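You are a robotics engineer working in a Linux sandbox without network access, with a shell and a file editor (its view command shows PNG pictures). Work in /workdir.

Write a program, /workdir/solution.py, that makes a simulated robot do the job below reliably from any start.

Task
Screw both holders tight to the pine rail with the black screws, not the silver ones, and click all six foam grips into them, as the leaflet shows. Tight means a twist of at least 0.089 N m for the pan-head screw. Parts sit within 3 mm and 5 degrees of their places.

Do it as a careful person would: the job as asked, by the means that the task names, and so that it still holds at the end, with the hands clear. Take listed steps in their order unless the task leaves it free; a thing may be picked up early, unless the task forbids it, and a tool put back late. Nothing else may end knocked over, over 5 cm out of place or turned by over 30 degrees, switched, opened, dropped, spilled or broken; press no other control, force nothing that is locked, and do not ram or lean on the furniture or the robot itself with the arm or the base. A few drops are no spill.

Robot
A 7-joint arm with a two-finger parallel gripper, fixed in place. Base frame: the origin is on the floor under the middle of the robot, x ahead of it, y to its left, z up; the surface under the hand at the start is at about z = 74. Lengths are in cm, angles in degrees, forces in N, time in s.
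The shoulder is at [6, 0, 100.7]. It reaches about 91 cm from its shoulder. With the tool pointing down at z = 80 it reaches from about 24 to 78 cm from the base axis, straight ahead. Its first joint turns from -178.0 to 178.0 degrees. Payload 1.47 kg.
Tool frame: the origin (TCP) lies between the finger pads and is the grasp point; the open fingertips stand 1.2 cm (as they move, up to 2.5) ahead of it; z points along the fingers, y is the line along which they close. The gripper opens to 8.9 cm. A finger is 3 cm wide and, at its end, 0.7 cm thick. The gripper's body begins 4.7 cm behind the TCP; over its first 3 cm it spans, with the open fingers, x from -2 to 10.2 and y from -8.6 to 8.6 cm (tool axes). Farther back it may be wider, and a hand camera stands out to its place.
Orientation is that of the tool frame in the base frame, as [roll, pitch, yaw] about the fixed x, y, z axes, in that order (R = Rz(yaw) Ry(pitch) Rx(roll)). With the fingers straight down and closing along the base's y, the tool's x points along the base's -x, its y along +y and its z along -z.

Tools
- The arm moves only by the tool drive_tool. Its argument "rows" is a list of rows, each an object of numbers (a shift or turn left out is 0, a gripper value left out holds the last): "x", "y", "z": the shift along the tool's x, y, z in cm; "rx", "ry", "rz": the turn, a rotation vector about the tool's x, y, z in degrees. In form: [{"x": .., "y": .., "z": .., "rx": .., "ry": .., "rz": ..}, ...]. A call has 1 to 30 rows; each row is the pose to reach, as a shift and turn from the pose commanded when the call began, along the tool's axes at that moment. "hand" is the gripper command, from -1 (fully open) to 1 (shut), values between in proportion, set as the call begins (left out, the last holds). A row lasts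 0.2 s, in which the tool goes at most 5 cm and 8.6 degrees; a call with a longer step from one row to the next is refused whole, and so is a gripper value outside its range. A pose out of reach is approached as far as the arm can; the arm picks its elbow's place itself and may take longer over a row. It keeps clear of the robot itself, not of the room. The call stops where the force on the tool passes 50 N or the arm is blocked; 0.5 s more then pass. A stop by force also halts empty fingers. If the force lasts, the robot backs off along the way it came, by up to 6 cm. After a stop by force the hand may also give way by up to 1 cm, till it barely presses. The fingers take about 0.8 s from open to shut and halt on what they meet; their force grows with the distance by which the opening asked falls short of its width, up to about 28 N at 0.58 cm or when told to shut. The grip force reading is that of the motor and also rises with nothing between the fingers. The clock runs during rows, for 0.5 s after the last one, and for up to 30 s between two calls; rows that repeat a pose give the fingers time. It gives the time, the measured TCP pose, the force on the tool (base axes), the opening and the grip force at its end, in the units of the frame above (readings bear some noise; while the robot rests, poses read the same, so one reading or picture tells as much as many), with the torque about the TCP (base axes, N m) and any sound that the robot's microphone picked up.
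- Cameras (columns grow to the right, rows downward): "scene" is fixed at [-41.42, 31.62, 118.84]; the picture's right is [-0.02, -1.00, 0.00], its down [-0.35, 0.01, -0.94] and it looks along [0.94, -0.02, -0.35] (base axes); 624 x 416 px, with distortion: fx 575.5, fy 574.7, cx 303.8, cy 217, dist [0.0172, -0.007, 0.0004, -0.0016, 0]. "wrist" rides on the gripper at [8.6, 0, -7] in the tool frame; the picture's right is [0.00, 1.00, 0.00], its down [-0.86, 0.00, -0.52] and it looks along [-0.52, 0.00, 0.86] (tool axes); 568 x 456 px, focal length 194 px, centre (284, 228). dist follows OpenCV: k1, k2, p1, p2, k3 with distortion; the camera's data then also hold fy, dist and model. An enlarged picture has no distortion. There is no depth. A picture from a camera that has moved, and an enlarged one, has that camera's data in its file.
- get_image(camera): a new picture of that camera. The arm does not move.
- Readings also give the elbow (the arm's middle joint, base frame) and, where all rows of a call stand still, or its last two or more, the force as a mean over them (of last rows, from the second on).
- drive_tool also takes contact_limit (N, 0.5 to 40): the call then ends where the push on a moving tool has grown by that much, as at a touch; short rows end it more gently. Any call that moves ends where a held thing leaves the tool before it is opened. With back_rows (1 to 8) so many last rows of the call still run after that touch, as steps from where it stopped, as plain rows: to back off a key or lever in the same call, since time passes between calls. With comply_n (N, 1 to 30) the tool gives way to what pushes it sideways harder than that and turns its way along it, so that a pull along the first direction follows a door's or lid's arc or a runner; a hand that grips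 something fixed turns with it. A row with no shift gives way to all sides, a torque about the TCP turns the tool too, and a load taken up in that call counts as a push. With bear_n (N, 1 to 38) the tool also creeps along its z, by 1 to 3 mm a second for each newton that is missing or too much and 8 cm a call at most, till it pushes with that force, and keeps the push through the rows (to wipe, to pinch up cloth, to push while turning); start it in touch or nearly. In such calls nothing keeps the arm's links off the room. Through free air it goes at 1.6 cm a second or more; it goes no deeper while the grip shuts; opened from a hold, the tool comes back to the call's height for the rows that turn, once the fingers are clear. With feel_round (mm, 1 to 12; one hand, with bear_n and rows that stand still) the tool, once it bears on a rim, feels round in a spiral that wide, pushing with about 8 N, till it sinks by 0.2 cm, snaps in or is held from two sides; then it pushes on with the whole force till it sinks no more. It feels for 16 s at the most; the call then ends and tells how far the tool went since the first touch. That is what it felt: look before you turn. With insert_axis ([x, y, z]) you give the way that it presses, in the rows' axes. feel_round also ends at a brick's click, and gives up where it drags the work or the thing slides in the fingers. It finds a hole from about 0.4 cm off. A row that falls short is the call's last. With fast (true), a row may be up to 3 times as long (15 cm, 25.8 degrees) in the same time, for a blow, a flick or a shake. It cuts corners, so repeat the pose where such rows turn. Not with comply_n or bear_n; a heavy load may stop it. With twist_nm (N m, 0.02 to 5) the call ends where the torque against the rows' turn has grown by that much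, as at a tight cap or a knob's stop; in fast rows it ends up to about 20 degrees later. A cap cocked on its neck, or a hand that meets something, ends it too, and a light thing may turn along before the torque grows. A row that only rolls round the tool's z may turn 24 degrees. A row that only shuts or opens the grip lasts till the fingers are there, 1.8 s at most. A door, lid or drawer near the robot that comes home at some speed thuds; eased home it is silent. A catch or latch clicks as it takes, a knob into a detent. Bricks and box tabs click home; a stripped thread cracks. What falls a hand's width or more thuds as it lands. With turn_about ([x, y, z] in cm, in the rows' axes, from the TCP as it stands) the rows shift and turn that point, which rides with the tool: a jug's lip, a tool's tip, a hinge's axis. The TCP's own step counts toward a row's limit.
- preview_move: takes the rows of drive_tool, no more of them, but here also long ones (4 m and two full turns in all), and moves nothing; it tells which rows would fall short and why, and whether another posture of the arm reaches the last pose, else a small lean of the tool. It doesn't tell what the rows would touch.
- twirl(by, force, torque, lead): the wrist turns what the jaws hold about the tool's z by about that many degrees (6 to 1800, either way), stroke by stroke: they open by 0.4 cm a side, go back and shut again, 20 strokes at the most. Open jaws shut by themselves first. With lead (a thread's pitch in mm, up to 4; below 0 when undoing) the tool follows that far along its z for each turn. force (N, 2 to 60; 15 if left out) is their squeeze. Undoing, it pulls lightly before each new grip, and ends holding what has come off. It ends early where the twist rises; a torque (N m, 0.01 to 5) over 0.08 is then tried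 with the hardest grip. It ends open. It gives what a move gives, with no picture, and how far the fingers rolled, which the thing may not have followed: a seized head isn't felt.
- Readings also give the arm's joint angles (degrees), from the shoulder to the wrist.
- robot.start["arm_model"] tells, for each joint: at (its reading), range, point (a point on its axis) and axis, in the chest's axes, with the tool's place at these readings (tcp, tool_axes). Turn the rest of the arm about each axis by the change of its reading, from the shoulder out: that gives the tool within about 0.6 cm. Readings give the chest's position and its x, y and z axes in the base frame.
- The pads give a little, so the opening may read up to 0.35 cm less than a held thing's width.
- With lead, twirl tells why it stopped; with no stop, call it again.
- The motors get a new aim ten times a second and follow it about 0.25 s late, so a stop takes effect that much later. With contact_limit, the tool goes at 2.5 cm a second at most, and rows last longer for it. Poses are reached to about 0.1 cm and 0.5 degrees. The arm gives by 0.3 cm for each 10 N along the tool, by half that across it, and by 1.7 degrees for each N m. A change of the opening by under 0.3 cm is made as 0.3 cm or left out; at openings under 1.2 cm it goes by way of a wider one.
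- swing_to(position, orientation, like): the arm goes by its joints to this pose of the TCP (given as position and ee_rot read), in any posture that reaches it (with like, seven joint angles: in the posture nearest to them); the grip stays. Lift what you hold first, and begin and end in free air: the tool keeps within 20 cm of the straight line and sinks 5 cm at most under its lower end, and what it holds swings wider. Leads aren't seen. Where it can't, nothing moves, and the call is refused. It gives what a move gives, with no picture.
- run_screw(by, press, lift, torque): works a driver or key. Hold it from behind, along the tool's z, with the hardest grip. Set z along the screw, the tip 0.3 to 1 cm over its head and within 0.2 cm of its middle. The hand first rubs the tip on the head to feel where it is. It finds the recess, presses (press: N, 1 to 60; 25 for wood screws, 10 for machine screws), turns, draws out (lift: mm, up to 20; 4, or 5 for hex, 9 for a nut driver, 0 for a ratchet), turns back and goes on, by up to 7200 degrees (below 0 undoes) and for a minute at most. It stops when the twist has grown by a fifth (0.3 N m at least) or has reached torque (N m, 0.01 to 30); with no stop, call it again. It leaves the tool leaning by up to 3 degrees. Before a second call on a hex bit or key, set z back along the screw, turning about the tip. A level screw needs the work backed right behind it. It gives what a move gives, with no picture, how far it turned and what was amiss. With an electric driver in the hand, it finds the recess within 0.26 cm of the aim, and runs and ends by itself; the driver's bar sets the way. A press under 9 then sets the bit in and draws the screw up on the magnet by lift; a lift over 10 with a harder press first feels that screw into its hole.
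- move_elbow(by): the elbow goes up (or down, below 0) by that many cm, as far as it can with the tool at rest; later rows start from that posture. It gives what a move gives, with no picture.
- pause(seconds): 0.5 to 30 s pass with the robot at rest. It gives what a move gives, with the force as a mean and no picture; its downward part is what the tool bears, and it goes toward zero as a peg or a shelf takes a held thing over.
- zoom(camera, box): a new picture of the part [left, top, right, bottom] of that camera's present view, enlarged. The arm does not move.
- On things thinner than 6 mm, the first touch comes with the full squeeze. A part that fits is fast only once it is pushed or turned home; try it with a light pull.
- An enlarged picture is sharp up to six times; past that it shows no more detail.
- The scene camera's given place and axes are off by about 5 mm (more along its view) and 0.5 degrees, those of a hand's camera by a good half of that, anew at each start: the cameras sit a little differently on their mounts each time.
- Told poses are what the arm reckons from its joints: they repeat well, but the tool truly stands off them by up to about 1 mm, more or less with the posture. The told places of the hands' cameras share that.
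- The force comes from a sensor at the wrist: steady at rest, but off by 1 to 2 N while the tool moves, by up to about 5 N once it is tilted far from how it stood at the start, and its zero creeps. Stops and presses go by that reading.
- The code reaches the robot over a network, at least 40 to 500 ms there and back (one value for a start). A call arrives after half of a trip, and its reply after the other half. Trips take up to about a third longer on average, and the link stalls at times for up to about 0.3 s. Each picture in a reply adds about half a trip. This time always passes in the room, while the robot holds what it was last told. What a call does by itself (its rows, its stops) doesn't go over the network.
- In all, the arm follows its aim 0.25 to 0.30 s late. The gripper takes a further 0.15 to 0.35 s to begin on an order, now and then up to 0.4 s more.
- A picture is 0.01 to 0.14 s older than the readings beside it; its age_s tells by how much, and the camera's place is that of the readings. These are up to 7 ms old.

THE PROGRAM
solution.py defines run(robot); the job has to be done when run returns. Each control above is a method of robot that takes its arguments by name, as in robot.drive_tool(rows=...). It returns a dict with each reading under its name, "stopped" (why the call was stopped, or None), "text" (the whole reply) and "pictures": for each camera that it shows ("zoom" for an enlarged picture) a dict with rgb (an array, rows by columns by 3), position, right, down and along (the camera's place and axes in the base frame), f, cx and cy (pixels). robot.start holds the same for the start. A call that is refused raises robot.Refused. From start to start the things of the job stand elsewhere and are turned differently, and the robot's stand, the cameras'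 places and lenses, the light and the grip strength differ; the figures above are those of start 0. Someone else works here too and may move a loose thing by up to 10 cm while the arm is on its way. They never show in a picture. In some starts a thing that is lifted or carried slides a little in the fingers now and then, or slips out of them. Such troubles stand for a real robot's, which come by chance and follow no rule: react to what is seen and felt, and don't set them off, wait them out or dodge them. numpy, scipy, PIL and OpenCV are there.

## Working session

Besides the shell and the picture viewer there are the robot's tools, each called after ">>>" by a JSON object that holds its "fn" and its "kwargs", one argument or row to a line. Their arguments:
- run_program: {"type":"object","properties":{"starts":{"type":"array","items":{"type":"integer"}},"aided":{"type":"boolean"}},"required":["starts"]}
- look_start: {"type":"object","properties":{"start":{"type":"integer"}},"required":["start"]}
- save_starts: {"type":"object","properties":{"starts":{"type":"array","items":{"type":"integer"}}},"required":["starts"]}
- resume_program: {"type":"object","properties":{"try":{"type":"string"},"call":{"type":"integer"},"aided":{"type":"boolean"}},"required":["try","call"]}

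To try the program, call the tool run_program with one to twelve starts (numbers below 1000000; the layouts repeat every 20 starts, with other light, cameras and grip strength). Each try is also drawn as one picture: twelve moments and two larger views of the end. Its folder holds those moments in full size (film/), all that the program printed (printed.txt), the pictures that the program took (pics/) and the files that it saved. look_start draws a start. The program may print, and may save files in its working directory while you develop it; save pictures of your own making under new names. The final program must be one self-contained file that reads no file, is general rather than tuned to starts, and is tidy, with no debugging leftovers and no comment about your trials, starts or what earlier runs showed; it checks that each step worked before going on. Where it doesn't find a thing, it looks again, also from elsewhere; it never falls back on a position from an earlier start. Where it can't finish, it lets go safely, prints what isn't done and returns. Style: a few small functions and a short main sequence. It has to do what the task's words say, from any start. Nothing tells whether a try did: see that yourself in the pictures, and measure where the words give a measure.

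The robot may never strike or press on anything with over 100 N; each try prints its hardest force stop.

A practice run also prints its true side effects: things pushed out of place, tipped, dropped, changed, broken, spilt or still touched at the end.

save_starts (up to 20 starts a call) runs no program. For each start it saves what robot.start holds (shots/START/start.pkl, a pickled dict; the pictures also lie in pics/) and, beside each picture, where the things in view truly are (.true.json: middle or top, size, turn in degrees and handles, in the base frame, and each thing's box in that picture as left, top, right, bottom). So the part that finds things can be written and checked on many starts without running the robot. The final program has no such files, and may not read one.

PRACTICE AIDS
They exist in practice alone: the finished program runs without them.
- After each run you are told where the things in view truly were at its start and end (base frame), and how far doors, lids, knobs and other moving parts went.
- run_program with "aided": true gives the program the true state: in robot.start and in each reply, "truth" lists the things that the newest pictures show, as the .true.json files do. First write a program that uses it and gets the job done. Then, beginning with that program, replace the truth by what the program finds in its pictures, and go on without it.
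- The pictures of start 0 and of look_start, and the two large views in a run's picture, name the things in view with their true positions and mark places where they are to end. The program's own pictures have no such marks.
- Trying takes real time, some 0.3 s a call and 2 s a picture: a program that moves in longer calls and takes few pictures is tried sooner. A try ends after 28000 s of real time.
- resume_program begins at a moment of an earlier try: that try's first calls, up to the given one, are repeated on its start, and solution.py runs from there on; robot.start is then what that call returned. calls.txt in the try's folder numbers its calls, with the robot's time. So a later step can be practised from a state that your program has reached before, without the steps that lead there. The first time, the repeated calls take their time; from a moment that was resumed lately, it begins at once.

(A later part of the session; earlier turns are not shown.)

```bash
cd /workdir && cat src/i_job.py
```

```text
# ---------------------------------------------------------------- the job

TIGHT = 0.089  # N m


def look_over(bench):
    """Find the rail and the loose things; where one is missing, look again from elsewhere."""
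    if not bench.arm.mount.any():
        bench.find_rail()
    for aside in (0, 4, -4):
        bench.survey(aside)
        if len(bench.loose + bench.fitted) == Driver.count + Holder.count + Foam.count + Screw.count:
            return


def clear_jig(bench):
    """Fetch the screws that lie too close to the rail to be reached once the holders are on."""
    for part in bench.loose:
        if isinstance(part, Screw) and (abs(origin(inverse(bench.rail) @ part.pose)) < (31, 9, 9)).all():
            bench.inspect(part)
            take(bench, part)
            lay_out(bench, part.pose)


def count_as_fitted(bench, part, pose):
    part.pose = pose
    bench.loose.remove(part)
    bench.fitted.append(part)


def on_holder(bench, number, x, height):
    """An upright pose on the left (0) or right (1) holder, `x` to the right of its middle."""
    pose = bench.fitted[number].pose
    return pose @ SQUARE[int(axis(pose, X) @ axis(bench.rail, X) < 0)] @ shift((x, 0, height))


def sight_holder(bench, number, place):
    """The rail has play in its jig: see where a holder is now, and return where a place on it has gone."""
    holder = bench.fitted[number]
    before = holder.pose
    if not bench.fit(holder, [bench.arm.look(origin(place), 7)], [before], holder.seated, 0.5):
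        raise Trouble('a holder is not where it was seated')
    return holder.pose @ inverse(before) @ place


def feel_home(bench, place, hover, slack, stride):
    """Lower the held part into its place; while it rests on the rim, try again on a spiral round it."""
    arm = bench.arm
    for count in range(16):
        aim = shift(stride * np.sqrt(count) * heading(137.5 * count)) @ place @ bench.grasp
        arm.move(raised(aim, hover), step=0.5, rest=1)
        check_grip(bench)
        above = lower(arm, aim, 2.5, 0.2)
        DEBUG('home', count, origin(inverse(place) @ arm.pose @ inverse(bench.grasp))[:2], above)
        if above < slack:
            return check_grip(bench)
        arm.move(raised(aim, hover), step=0.5)
    raise Trouble(f'the {bench.held.name} does not sink into its place')


def set_in_recess(bench, recess):
    """Put the held holder into a recess, aiming by the pilot hole on the camera's side."""
    arm = bench.arm
    place = carry(bench, handy(bench, [recess @ half for half in SQUARE[:2]]), (0, -3.6, 1.3))
    look_in_hand(bench, 0.7)
    hole = max((place @ shift(x * X) for x in HOLE_AT), key=lambda hole: origin(hole) @ axis(arm.pose, X))
    off, match = slide_outline(arm.look(origin(hole), 2.5), PILOT_HOLE, hole, 0.6, 1)
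    DEBUG('slide', bench, PILOT_HOLE, hole, off, match)
    place = shift(off * (match > 0.6)) @ place
    arm.move(raised(place @ bench.grasp, 1.3), step=1)
    feel_home(bench, place, 0.8, 0.12, 0.03)
    release(bench)
    return place


def seat_holder(bench, number):
    recess = bench.rail @ shift((HOLDER_AT[number], 0, SEAT))
    holder = nearest(bench, Holder, recess)
    upright = bench.inspect(holder)
    for _ in range(5):
        take(bench, holder)
        if not upright:
            lay_out(bench, recess)
            upright = bench.inspect(holder)
            continue
        place = set_in_recess(bench, recess)
        if not bench.fit(holder, bench.two_views(holder), [place], holder.set_down, 1):
            break
        corners = apply(inverse(place) @ holder.pose, HOLDER[0]) - HOLDER[0]
        DEBUG('seated', corners[::2, 2], origin(inverse(recess) @ holder.pose))
        if abs(corners).max() < 0.45 and np.ptp(corners[:, 2]) < 0.2 and corners[:, 2].mean() < 0.16:
            holder.shape = SUNK_HOLDER
            return count_as_fitted(bench, holder, level([*holder.pose[:2, 3], recess[2, 3]], holder.yaw()))
    raise Trouble('a holder does not lie flat in its recess')


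def facing_holder(bench, point, x, twists):
    """Upright poses at the end `x` of a holder, the fingers pointing at it or, by a twist, away from the robot."""
    away = yaw_of(axis(bench.rail, Y)) - yaw_of(axis(bench.grasp, Z))
    return [level(point, away + np.sign(x) * (90 - twist)) for twist in twists]


def gather_screw(bench, number, x):
    """Pinch up a screw that has left the fingers over a holder's dark tab, where it cannot be seen."""
    arm, spot = bench.arm, on_holder(bench, number, x + 0.3 * np.sign(x), TAB)
    screw, bench.held = bench.held, None
    for _ in range(3):
        bench.back_out()
        arm.grip(5.5)
        over = bench.travel(*(spot @ hand_at(3 * Z, yaw, 0, fingertip(0) * Z) for yaw in (0, 180)))
        lower(arm, raised(over, -3), 3, 0.05)
        if arm.grip(0) > 0.15:
            bench.held, bench.grasp, bench.span = screw, inverse(spot @ screw.rests[0]) @ arm.pose, arm.width
            return


def start_screw(bench, number, x):
    """Stand a screw in its hole."""
    head = on_holder(bench, number, x, SCREW_TIP)
    take_for_fitting(bench, Screw, head)
    screw = bench.held
    place = carry(bench, facing_holder(bench, origin(head), x, range(0, 61, 6)), (0, -7.5, 1.3))
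    look_in_hand(bench)
    place = sight_holder(bench, number, place)
    bench.arm.move(raised(place @ bench.grasp, 1.3), step=1)
    try:
        feel_home(bench, place, 0.9, 0.3, 0.06)
    except Trouble:
        if bench.arm.width < 0.15:
            gather_screw(bench, number, x)
        raise
    release(bench)
    count_as_fitted(bench, screw, place)


def find_tip(bench):
    """See where the tip of the held screwdriver is, and take that as a tilt in the fingers."""
    arm, driver = bench.arm, bench.held
    driver.pose = arm.pose @ inverse(bench.grasp)
    off, match = slide_outline(arm.look(origin(driver.pose), 3), BIT, driver.pose, 1.8, -1)
    DEBUG('slide', bench, BIT, driver.pose, off, match)
    if match < 0.4:
        raise Trouble('the tip of the screwdriver is not in sight')
    lever = origin(driver.pose) - origin(arm.pose)
    tilt = turn(np.degrees(np.cross(lever, off) / (lever @ lever)))
    bench.grasp = inverse(shift(origin(driver.pose) + off) @ tilt @ shift(-origin(driver.pose)) @ driver.pose) @ arm.pose


def sight_driver(bench, number, x):
    """See how the screwdriver sits in the fingers, its tip before a holder's dark side. Returns its place on a screw there."""
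    places = facing_holder(bench, origin(on_holder(bench, number, x, SCREW_TIP)), x, (70, 80, 60, 90, 50))
    sighting = (-4 * np.sign(x), -4.5, 5)
    place = carry(bench, places, sighting)
    look_in_hand(bench, 0.5)
    bench.arm.move(shift(axis(bench.rail, sighting)) @ place @ bench.grasp, rest=1)
    find_tip(bench)
    return place


def bring_driver(bench, number, x):
    """Bring the screwdriver over a standing screw, and return its pose in the screw's head."""
    arm = bench.arm
    if not bench.held:
        driver = nearest(bench, Driver, bench.stand)
        bench.inspect(driver)
        bench.stand = level([*driver.pose[:2, 3], bench.stand[2, 3]], driver.yaw())
        take(bench, driver)
    place = sight_driver(bench, number, x)
    arm.move(shift(axis(bench.rail, (0, -4.5, 3))) @ place @ bench.grasp, raised(place @ bench.grasp, 1.4), step=1.5, rest=1)
    place = sight_holder(bench, number, place)
    off, match = slide_outline(arm.look(origin(place), 2), SCREW_HEAD, place, 0.3, 0)
    DEBUG('slide', bench, SCREW_HEAD, place, off, match)
    return shift(off * (match > 0.25)) @ place


def press(arm, free, sound, force, depth):
    """Press down harder and harder, giving way sideways, till a sound is heard or the force or the depth is reached."""
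    lowest = arm.pose[2, 3] - depth
    for _ in range(16):
        push = arm.force - free
        DEBUG('pressing', _, arm.pose[2, 3] - lowest - depth, push, arm.torque)
        if sound in arm.heard or push[2] > force or arm.pose[2, 3] < lowest:
            break
        arm.move(shift([*(0.015 * push[:2]), -0.3]) @ arm.pose, step=0.11, rest=8)


def ease(bench, height, force, torque):
    """Slide the screwdriver's tip up or down to a height, giving way to whatever adds to the wrist's force and torque."""
    arm = bench.arm
    for count in range(40):
        tip, push = arm.pose @ inverse(bench.grasp), arm.force - force
        twist = (arm.torque - torque - np.cross(origin(tip) - origin(arm.pose), push) / 100)[2]
        way = height - tip[2, 3]
        drag = -np.sign(way) * push[2]
        DEBUG('ease', way, push, twist)
        if abs(way) < 0.2:
            return
        free = drag < -2 or drag < 1.5 and abs(twist) < 0.1
        step = np.clip(way, -0.5, 0.3) if free else 0.12 * np.sign(way * (3 - drag))
        back = np.clip(6 * twist, -2, 2) + (-1) ** count * (drag > 1.5)
        arm.move(shift([*np.clip(0.05 * push[:2], -0.15, 0.15), step]) @ tip @ turn(back * Z) @ bench.grasp, rest=3)
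        check_grip(bench)
    raise Trouble('the bit sticks')


def drive_screw(bench, number, x):
    """Drive a screw till the clutch clicks, with its head down on the holder."""
    arm = bench.arm
    for _ in range(3):
        place = bring_driver(bench, number, x)
        aim = place @ bench.grasp
        for _ in range(4):
            arm.move(raised(aim, 1), rest=3)
            force, torque, arm.heard = arm.force, arm.torque, ''
            above = lower(arm, aim, 2, 0.4)
            DEBUG('touch', above, origin(inverse(place) @ arm.pose @ inverse(bench.grasp)))
            if gap(arm.pose @ inverse(bench.grasp), raised(place, above)) < 0.13:
                break
        press(arm, force, 'click', 20, 2 + above)
        DEBUG('press', arm.pose[2, 3] - aim[2, 3], arm.force - force, arm.torque[2] - torque[2])
        tight = 'click' in arm.heard and arm.pose[2, 3] < aim[2, 3] - 0.85 and arm.torque[2] - torque[2] > TIGHT
        ease(bench, place[2, 3], force, torque)
        arm.move(raised(arm.pose, 2), step=1)
        if tight:
            return
        DEBUG('!! not tight')
    raise Trouble('a screw is not tight')


def stands(bench):
    """Where the screwdriver may go back: where it stood or, if its block has been moved, at a hole seen near there."""
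    yield bench.stand
    top, views = raised(bench.stand, BLOCK_TOP), []
    for side in (6, -6):
        bench.travel(*(bench.stand @ bench.grasp @ shift((0, side * part, -back)) for part in (1, 0.3) for back in (19, 23, 15)))
        views.append(bench.arm.look(origin(top), 15))
    for socket, _ in search(views, (top, 12, 12), Socket, [])[:6]:
        x, _, z = apply(inverse(bench.leaflet), origin(socket.pose))
        if abs(x) > 22 or z > 2:
            yield raised(socket.pose, -BLOCK_TOP)


def find_socket(bench):
    """Bring the screwdriver beside the socket of its block, and return the pose in which it is to stand there."""
    for stand in stands(bench):
        goals = [raised(stand @ bench.grasp @ shift((0, side, -3)), 7.5) for side in (2, -2)]
        if any(map(bench.space().allows, goals)):
            bench.travel(*goals)
            off, match = slide_outline(bench.arm.look(apply(stand, BLOCK_TOP * Z), 2.5), SOCKET, stand, 1, 1)
            DEBUG('socket', off, match)
            if match > 0.52:
                return shift(off) @ stand
    raise Trouble('the block of the screwdriver is not in sight')


def put_driver_back(bench):
    arm = bench.arm
    if bench.held:
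        sight_driver(bench, 1, HOLE_AT[1])
        bench.stand = find_socket(bench)
        arm.move(raised(bench.stand @ bench.grasp, 8), step=1, rest=3)
        force, torque = arm.force, arm.torque
        feel_home(bench, raised(bench.stand, 5.2), 1.8, 0.55, 0.25)
        ease(bench, bench.stand[2, 3] + 0.5, force, torque)
        lower(arm, bench.stand @ bench.grasp, 4, 0.2)
        release(bench, 2)


def drop_foam(bench, number, x):
    """Set a foam grip's foot into its pocket, well in the middle, and let it slide down."""
    entry = on_holder(bench, number, x, HOLDER_TOP + 0.8)
    take_for_fitting(bench, Foam, entry)
    foam = bench.held
    entry = sight_holder(bench, number, carry(bench, handy(bench, [entry @ half for half in SQUARE[:2]]), 2.5 * Z))
    feel_home(bench, entry, 1.8, 0.6, 0.1)
    bench.arm.centre(entry @ bench.grasp)
    DEBUG('entry', origin(inverse(entry) @ bench.arm.pose @ inverse(bench.grasp)), bench.arm.width, bench.arm.squeeze)
    bench.arm.grip(bench.span - foam.squash / 2)
    DEBUG('eased', bench.arm.width, bench.arm.squeeze)
    release(bench)
    count_as_fitted(bench, foam, on_holder(bench, number, x, SLOT_FLOOR + 2.1))


def click_foam(bench, number, x):
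    """Press a foam grip home with the shut fingers."""
    arm, top = bench.arm, on_holder(bench, number, x, SLOT_FLOOR + 4.2)
    arm.grip(0)
    hands = (turn(lean * Y) @ hand_at(0 * Z, yaw, 0, fingertip(0) * Z) for lean in (0, -8, 8, -16, 16) for yaw in (90, -90))
    over = bench.travel(*(raised(top, 4) @ hand for hand in hands))
    arm.move(raised(over, -3), step=1, rest=3)
    free, arm.heard = arm.force, ''
    above = lower(arm, raised(over, -4), 4)
    DEBUG('top', above)
    press(arm, free, 'snap', 36, 1 + above)
    arm.move(over, step=1, rest=1)
    DEBUG('foam', bench, raised(top, -2.1))
    if 'snap' not in arm.heard.split('pop')[-1]:
        raise Trouble('a foam grip has not clicked')


def empty_hand(bench):
    """Feel whether the fingers still hold something, and if so put it down."""
    arm, part = bench.arm, bench.held
    if part and grip_part(arm, part, bench.span) > 0.15 and arm.squeeze > 1.5:
        put_driver_back(bench) if isinstance(part, Driver) else lay_out(bench, arm.pose)
    bench.held = None


def withdraw(bench):
    """Put down what the fingers still hold, on the bench if nowhere else, and take the hand away."""
    with contextlib.suppress(Trouble):
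        empty_hand(bench)
    if bench.held:
        bench.back_out()
        lay_out(bench, bench.arm.pose)
    if bench.rail is not None:
        bench.travel(bench.rail @ HOME)


def let_go(bench):
    """Set the held part down gently on whatever is under it."""
    lower(bench.arm, raised(bench.arm.pose, BENCH_HEIGHT - bench.arm.pose[2, 3]))
    release(bench)


def attempt(bench, step, *details):
    """Do a step; after trouble, empty the hand, see where everything lies now and try again."""
    for tries in range(12):
        try:
            if tries:
                bench.back_out()
            if tries and step not in (look_over, withdraw):
                empty_hand(bench)
                look_over(bench)
            step(bench, *details)
            return True
        except (Trouble, bench.arm.robot.Refused) as trouble:
            print(f'Trouble: {trouble}.')
    return False


def run(robot):
    bench = Bench(Arm(robot))
    holes, slots = (list(itertools.product((0, 1), places)) for places in (HOLE_AT, SLOT_AT))
    steps = [(look_over,), (clear_jig,), (seat_holder, 0), (seat_holder, 1)]
    steps += [(step, *hole) for step in (start_screw, drive_screw) for hole in holes] + [(put_driver_back,)]
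    steps += [(step, *slot) for slot in slots for step in (drop_foam, click_foam)]
    while steps and attempt(bench, *steps[0]):
        DEBUG('stage', bench, steps[0][0].__name__, *steps[0][1:])
        steps.pop(0)
    if not attempt(bench, withdraw) and bench.held:
        let_go(bench)
    for step, *details in steps:
        print('Not done:', step.__name__.replace('_', ' '), *details)
```

```bash
cd /workdir && cat src/a_geometry.py src/b_shapes.py src/c_arm.py src/e_space.py
```

```text
"""Screw two holders to the pine rail and click six foam grips into them.

The hand camera finds the rail, is calibrated on the rail's holes and looks over the bench. The holders go into their
recesses; the black screws are stood in their holes and driven with the electric screwdriver till its clutch clicks;
the foam grips are set into their pockets and pressed till they snap. A step that fails is tried again after a new look.
"""
import contextlib
import itertools
from collections import namedtuple

import cv2
import numpy as np
from scipy.optimize import least_squares
from scipy.spatial.transform import Rotation

# ---------------------------------------------------------------- geometry
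# Lengths are in cm, angles in degrees; a pose is a 4 x 4 matrix.

X, Y, Z = np.eye(3)
inverse, norm = np.linalg.inv, np.linalg.norm


def heading(yaw):
    return np.array([np.cos(np.radians(yaw)), np.sin(np.radians(yaw)), 0.0])


def yaw_of(vector):
    return np.degrees(np.arctan2(vector[1], vector[0]))


def wrap(angle, period=360):
    return (angle + period / 2) % period - period / 2


def shift(vector):
    pose = np.eye(4)
    pose[:3, 3] = vector
    return pose


def turn(vector):
    pose = np.eye(4)
    pose[:3, :3] = cv2.Rodrigues(np.radians(np.array(vector, float)))[0]
    return pose


def turn_of(pose):
    return Rotation.from_matrix(pose[:3, :3]).as_rotvec(degrees=True)


def origin(pose):
    return pose[:3, 3]


def axis(pose, vector):
    return pose[:3, :3] @ vector


def apply(pose, points):
    return np.asarray(points) @ pose[:3, :3].T + pose[:3, 3]


def level(point, yaw):
    return shift(point) @ turn(yaw * Z)


def raised(pose, height):
    return shift(height * Z) @ pose


def hand_at(point, yaw, lean=0.0, spot=(0, 0, 0)):
    """Tool pose with its `spot` at `point`, the camera side toward `yaw`, the fingers leaning that way."""
    return level(point, yaw) @ turn(180 * X) @ turn(lean * Y) @ shift(-np.array(spot))


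def facing(tool):
    return yaw_of(np.cross(Z, axis(tool, Y)))


def gap(one, other):
    return norm(origin(one) - origin(other))


def between(start, goal, step):
    """Poses on the straight way to the goal, at most `step` cm and 8 degrees apart."""
    way, spin = origin(goal) - origin(start), turn_of(inverse(start) @ goal)
    count = int(max(norm(way) / step, norm(spin) / 8)) + 1
    return [shift(way * k / count) @ start @ turn(spin * k / count) for k in range(1, count + 1)]


def box(xs, ys, zs):
    return np.array(list(itertools.product(xs, ys, zs)), float)


def prism(outline, ys):
    return np.array([(x, y, z) for x, z in outline for y in ys], float)


def lathe(*rings):
    return np.array([radius * heading(a) + z * Z for radius, z in rings for a in range(0, 360, 20)])


# ---------------------------------------------------------------- shapes, as lists of convex pieces

# The rail's frame: x along it to the right, y away from the robot, z up from the bench top.
BENCH_HEIGHT, RAIL_TOP, SEAT = 74.0, 3.8, 3.5
HOLDER_AT, HOLE_AT, SLOT_AT = (-11.5, 11.5), (-9.3, 9.3), (-5.2, 0.0, 5.2)
HOLES = [np.array([holder + hole, 0, SEAT]) for holder in HOLDER_AT for hole in HOLE_AT]
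JIG = [box((-26.2, 26.2), (-6.5, 6.5), (0, .6))] + [box((s * 19, s * 26.2), (-6.5, 6.5), (0, 1.7)) for s in (-1, 1)]
RAIL = [box((-24, 24), (-4.45, 4.45), (0, RAIL_TOP))]
# What stands round the jig: the bench top, the carton, the screw block, the wall and the next workplace.
BENCH_TOP = box((-58, 52), (-27, 38), (-10, -.3))
STATION = [box((-42.2, -31.7), (-22, -14), (0, 1.6)), box((26.8, 40.2), (-16.9, -13.1), (0, 2.2)),
           box((52.8, 70), (-90, 90), (-10, 90)), box((-99, -59), (-24, 3), (0, 5))]
# Where things may stand before the bench has been looked over.
UNSEEN = [box((-58, 52), (-27, 38), (0, 6.5)), box((-58, 52), (12, 38), (0, 27)), box((27.5, 52), (-27, 38), (0, 23))]
# Where the hand goes to look at the rail's holes: point, yaw, lean, and the holes' numbers.
SIGHTINGS = [((0, -8, 24), 90, 15, (0, 1, 2, 3)), ((-14, 0, 13), 180, 0, (0,)), ((4.5, 0, 11), 180, 0, (1, 2)),
             ((-3, 0, 14), 180, -20, (1, 2)), ((6, -2, 12), 165, 35, (1, 2)), ((-6, -2, 12), 15, 35, (1, 2)),
             ((-4.5, 0, 11), 0, 0, (1, 2)), ((3, 0, 14), 0, -20, (1, 2)), ((13, 0, 13), 0, 0, (3,))]
HOME, NEXT_LEAFLET = hand_at((0, -12, 26), 90, 15), shift((-51, 20, 0))
# A leaflet's origin is the middle of its lower edge; its sheet leans back along y.
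SHEET, SHEET_LEAN = [box((-21, 21), (0, 29.7), (-5, 0))], turn(62 * X)
# A holder's origin is under its middle.
HOLDER_TOP, TAB, SLOT_FLOOR = 6.0, 0.4, 1.7
HOLDER = [box((-10.4, 10.4), (-1.7, 1.7), (0, TAB)), box((-7.45, 7.45), (-1.7, 1.7), (0, SLOT_FLOOR))] + [
    box((side * a, side * b), (-1.7, 1.7), (0, HOLDER_TOP))
    for side in (-1, 1) for a, b in ((1.15, 4.05), (6.35, 7.45))]
SUNK_HOLDER = [np.maximum(piece, (-99, -99, RAIL_TOP - SEAT)) for piece in HOLDER]
# A foam grip's origin is its middle; z points to the notch, y runs along the notch.
FOAM = [prism([(side * x, z) for side in (-1, 1) for x, z in ((1.15, -2.1), (1.3, -1.95), (1.3, 2.1))], (-1.4, 1.4))]
# A screw's origin is the middle of its head; z points away from the tip.
SCREW_TIP = 1.78
SCREW = [lathe((.45, -.19), (.45, .1), (.36, .2)), lathe((.235, -.19), (.235, -1.66), (.16, -SCREW_TIP))]
PILOT_HOLE, SCREW_HEAD = [lathe((.278, 0))], [lathe((.29, .2)), lathe((.365, .2))]
# The driver's origin is the tip of its bit; z points up the handle.
HANDLE = [np.array([16.6 * Z + corner * ((1.55, 1.55, 4.9) + 0.5 * way / norm(way))
                    for corner in box(*[(-1, 1)] * 3) for way in box(*[(0, 1)] * 3)[1:]])]
BIT = [lathe((.05, .06), (.25, .7), (.29, 1.1), (.29, 1.5))]
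DRIVER = HANDLE + BIT + [lathe((.33, 1.5), (.33, 8.6)), lathe((.8, 8.6), (3.2, 9.7), (3.2, 10.7))]
# Its block, in the frame of the driver as it stands in the block's socket.
DRIVER_REST, BLOCK_TOP = 0.6, 6.4
TOOL_BLOCK, SOCKET = [box((-5.25, 5.25), (-3.5, 3.5), (-DRIVER_REST, BLOCK_TOP))], [lathe((.56, BLOCK_TOP))]


def fingertip(width):
    """How far the fingertips stand ahead of the TCP at an opening."""
    return np.interp(width, (0, 2.8, 4, 6, 7.5, 8.87), (2.5, 2.52, 2.44, 2.12, 1.72, 1.2))


def hand_shape(width):
    inner, tip = width / 2, fingertip(width)
    pieces = [prism(((-2.2, -4.7), (2.2, -4.7), (3.7, -15), (-3.7, -15)), (-5.1, 5.1))]
    for side in (-1, 1):
        plate = ((-1.5, tip - 3.8), (1.5, tip - 3.8), (1.5, tip - .2), (1.3, tip), (-1.3, tip), (-1.5, tip - .2))
        knuckle = box((-.7, .7), (inner * .77 + 5.3,), (tip - 6.2, tip - 7.2))
        pieces += [piece * (1, side, 1) for piece in (
            prism(plate, (inner, inner + .7)),
            box((-.75, .75), (inner + .7, inner + 1.4), (tip - 3.8, tip - .8)),
            box((-1.3, 1.3), (inner + .2, inner + 1.7), (tip - 3.8, tip - 7)),
            np.vstack([knuckle, box((-.8, .8), (inner + 1.5,), (tip - 3.9, tip - 7.2))]))]
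    return pieces


# The camera and the socket on the other side of the hand, which the camera does not see.
HAND_BACK = [prism(((7.6, -8), (9.6, -6.5), (10.9, -8.7), (3.7, -15)), (-1.6, 1.6)),
             box((-5.6, -3), (-1.7, 1.7), (-12, -8.2))]


def cloud(shape):
    """Points on the edges and diagonals of a shape's pieces."""
    pairs = np.array([pair for piece in shape for pair in itertools.combinations(piece[::len(piece) // 14 + 1], 2)])
    return np.vstack(shape + [pairs[:, 0] * part + pairs[:, 1] * (1 - part) for part in (.25, .5, .75)])


# ---------------------------------------------------------------- the arm

LEAST_BEND = 33  # of the elbow, which is straight at 23 degrees


class Trouble(Exception):
    """A step did not work."""


class Chain:
    """The arm's kinematics."""

    def __init__(self, start):
        model, chest = start['arm_model'], np.array(start['chest position'])
        self.zero, self.limits = np.array(model['at']), np.array(model['range']).T
        self.limits[0, 3] = LEAST_BEND
        self.points, self.axes = chest + model['point'], np.array([a / norm(a) for a in model['axis']])
        self.tool = shift(chest + model['tcp']) @ turn(turn_of(np.array(model['tool_axes']).T))

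    def forward(self, joints):
        """The tool's pose, and a point and the direction of each joint's axis."""
        pose, points, axes = np.eye(4), [], []
        for point, direction, angle in zip(self.points, self.axes, joints - self.zero):
            points.append(apply(pose, point))
            axes.append(axis(pose, direction))
            pose = pose @ shift(point) @ turn(direction * angle) @ shift(-point)
        return pose @ self.tool, np.array(points), np.array(axes)

    def solve(self, goal, joints, margin=0):
        """Joint angles near the given ones that reach the goal and keep a margin from their limits, or None."""
        for _ in range(30):
            joints = np.clip(joints, self.limits[0] + margin, self.limits[1] - margin)
            pose, points, axes = self.forward(joints)
            miss = np.r_[origin(goal) - origin(pose), 25 * np.radians(turn_of(goal @ inverse(pose)))]
            if norm(miss) < 0.05:
                return joints
            slopes = np.vstack([np.cross(axes, origin(pose) - points).T, 25 * axes.T])
            step = np.degrees(slopes.T @ np.linalg.solve(slopes @ slopes.T + np.eye(6), miss))
            joints = joints + step * min(1, 25 / np.abs(step).max())
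        return None

    def posture(self, goal):
        """An elbow-up posture that reaches the goal, or None."""
        bearing = yaw_of(apply(goal, -24.7 * Z) - self.points[0])
        joints = self.solve(goal, [bearing, 10, 0, 90, 0, 70, wrap(bearing - facing(goal))], 6)
        return joints if joints is not None and abs(joints[2]) < 45 and joints[5] > 0 else None


class Arm:
    """The robot's controls, in terms of poses in the base frame."""

    def __init__(self, robot):
        self.robot, self.chain, self.mount, self.heard = robot, Chain(robot.start), np.zeros(6), ''
        self.note(robot.start)
        self.camera = View(robot.start['pictures']['wrist'], self.mount, self.pose, self.width)

    def note(self, reply):
        self.pose = shift(reply['position'])
        self.pose[:3, :3] = Rotation.from_euler('xyz', reply['ee_rot'], degrees=True).as_matrix()
        self.width, self.squeeze, self.joints = reply['gripper_width'], reply['finger_force'], np.array(reply['joint angles'])
        self.force, self.torque = np.array(reply.get('mean force', reply['force'])), np.array(reply['wrist_torque'])
        self.heard += ''.join(line for line in reply['text'].splitlines() if line.startswith('heard'))
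        return reply['stopped']

    def follow(self, poses, **options):
        """One call through these poses. Returns why it was stopped, or None."""
        moves = [inverse(self.pose) @ pose for pose in poses]
        rows = [dict(zip(('x', 'y', 'z', 'rx', 'ry', 'rz'), np.r_[origin(m), turn_of(m)].tolist())) for m in moves]
        return self.note(self.robot.drive_tool(rows=rows, **options))

    def move(self, *goals, step=4.0, rest=0, **options):
        """Go straight from goal to goal, `step` cm a row. Returns why it was stopped, or None."""
        poses = [pose for leg in zip((self.pose, *goals), goals) for pose in between(*leg, step)] + [goals[-1]] * rest
        for first in range(0, len(poses), 30):
            stopped = self.follow(poses[first:first + 30], **options)
            if stopped or gap(self.pose, poses[first:first + 30][-1]) > 1.5:
                return stopped or 'the arm fell short'
        return None

    def centre(self, goal):
        """Close the last gap to the upright line through a pose."""
        for _ in range(5):
            aim = raised(goal, self.pose[2, 3] - goal[2, 3])
            if gap(self.pose, aim) > 0.05:
                self.move(aim, rest=1)

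    def swing(self, goal, joints):
        """Go by the joints to a posture, if the arm finds a way."""
        angles = Rotation.from_matrix(goal[:3, :3]).as_euler('xyz', degrees=True).tolist()
        with contextlib.suppress(self.robot.Refused):
            self.robot.swing_to(position=origin(goal).tolist(), orientation=angles, like=joints.tolist())
            self.note(self.robot.pause(seconds=0.5))

    def bend_elbow(self):
        """Bring back an elbow that has come straight, keeping the hand's direction."""
        if self.joints[3] < LEAST_BEND + 2:
            nearer = shift(2.5 * heading(yaw_of(self.chain.points[0] - origin(self.pose)))) @ self.pose
            self.swing(nearer, self.joints + (50 - self.joints[3]) * np.array([0, -0.5, 0, 1, 0, -0.5, 0]))

    def grip(self, width):
        self.follow([self.pose] * 5, hand=float(np.clip(1 - 2 * width / 8.87, -1, 1)))
        return self.width

    def look(self, point=None, radius=None):
        """A wrist picture: the whole view, or enlarged to show `radius` cm round a point."""
        if point is None:
            picture = self.robot.get_image(camera='wrist')['pictures']['wrist']
        else:
            seen = apply(self.camera.tool @ inverse(self.pose), point)
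            size = np.array(self.camera.rgb.shape[1::-1])
            half = size / 2 * np.clip(2.3 * radius * self.camera.f / norm(seen - self.camera.eye) / size[1], 1 / 6, 1)
            middle = np.clip(self.camera.pixels(seen), half, size - half)
            corners = np.r_[middle - half, middle + half].round().astype(int).tolist()
            picture = self.robot.zoom(camera='wrist', box=corners)['pictures']['zoom']
        return View(picture, self.mount, self.pose, self.width)


# ---------------------------------------------------------------- free space


class Space:
    """Tells where the hand can be among `things`, at one opening and with a load (points in the tool frame)."""

    def __init__(self, chain, things, width, load=np.zeros((0, 3))):
        pieces = [(piece, pose) for shape, pose in things for piece in shape]
        self.frames = np.array([inverse(pose @ shift((piece.min(0) + piece.max(0)) / 2)) for piece, pose in pieces])
        self.halves = np.array([np.ptp(piece, axis=0) / 2 for piece, _ in pieces])
        self.chain, self.hand = chain, np.vstack([cloud(hand_shape(width) + HAND_BACK), load])
        self.margins = 0.15 + 0.07 * np.maximum(fingertip(width) - self.hand[:, 2], 0)

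    def distances(self, points, boxes=slice(None)):
        frames = self.frames[boxes]
        return (abs(frames[:, :3, :3] @ points.T + frames[:, :3, 3:]) - self.halves[boxes, :, None]).max(1)

    def room(self, pose):
        """What the hand has to spare at a pose."""
        near = self.distances(apply(pose, [-4 * Z]))[:, 0] < norm(self.hand + 4 * Z, axis=1).max() + 3
        return (self.distances(apply(pose, self.hand), near) - self.margins).min(initial=3)

    def in_sight(self, point, eye):
        return self.distances(point + np.geomspace(0.02, 1, 30)[:, None] * (eye - point)).min() > 0.15

    def links_clear(self, joints):
        pose, points, _ = self.chain.forward(joints)
        bends = [points[3], points[5], points[6], apply(pose, -19 * Z)]
        return self.distances(np.vstack([np.linspace(*link, 7) for link in zip(bends, bends[1:])])).min() > 5.5

    def posture(self, pose, spare=0.0, headroom=0.0):
        """Joint angles for a free pose from which the hand can also rise by `headroom`, or None."""
        joints = self.chain.posture(pose) if self.room(pose) > spare else None
        if joints is None or self.chain.solve(raised(pose, headroom), joints) is None or not self.links_clear(joints):
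            return None
        return joints

    def allows(self, pose, spare=0.0, headroom=6.0):
        return self.posture(pose, spare, headroom) is not None

    def route(self, start, first, goal, last):
        """The lowest free way from one posture to another, as poses (up, across and down), or None."""
        count = int(max(gap(start, goal) / 3, abs(last - first).max() / 8)) + 2
        parts = np.linspace(0, 1, count)
        postures = [first + (last - first) * part for part in parts]
        turns = [self.chain.forward(joints)[0] for joints in postures]
        inward = Z - 0.7 * heading(yaw_of(origin(start) + origin(goal)))
        for height, bow in ((0, 0), (7, 0), (11, 0), (15, 0), (19, 0), (11, 7), (15, 8), (19, 10), (11, 20), (22, 22)):
            ends = [np.maximum(origin(pose), (-999, -999, BENCH_HEIGHT + height)) for pose in (start, goal)]
            points = [ends[0] + (ends[1] - ends[0]) * k + bow * inward * (1 - (2 * k - 1) ** 4) for k in parts]
            poses = [shift(point - origin(pose)) @ pose for point, pose in zip(points, turns)]
            if all(self.room(pose) > 0.8 for pose in poses[1:-1]):
                solved = (self.chain.solve(pose, joints) for pose, joints in zip(poses, postures))
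                if all(joints is not None and self.links_clear(joints) for joints in solved):
                    return [shift(ends[0] - origin(start)) @ start, *poses[1:-1], shift(ends[1] - origin(goal)) @ goal, goal]
        return None
```

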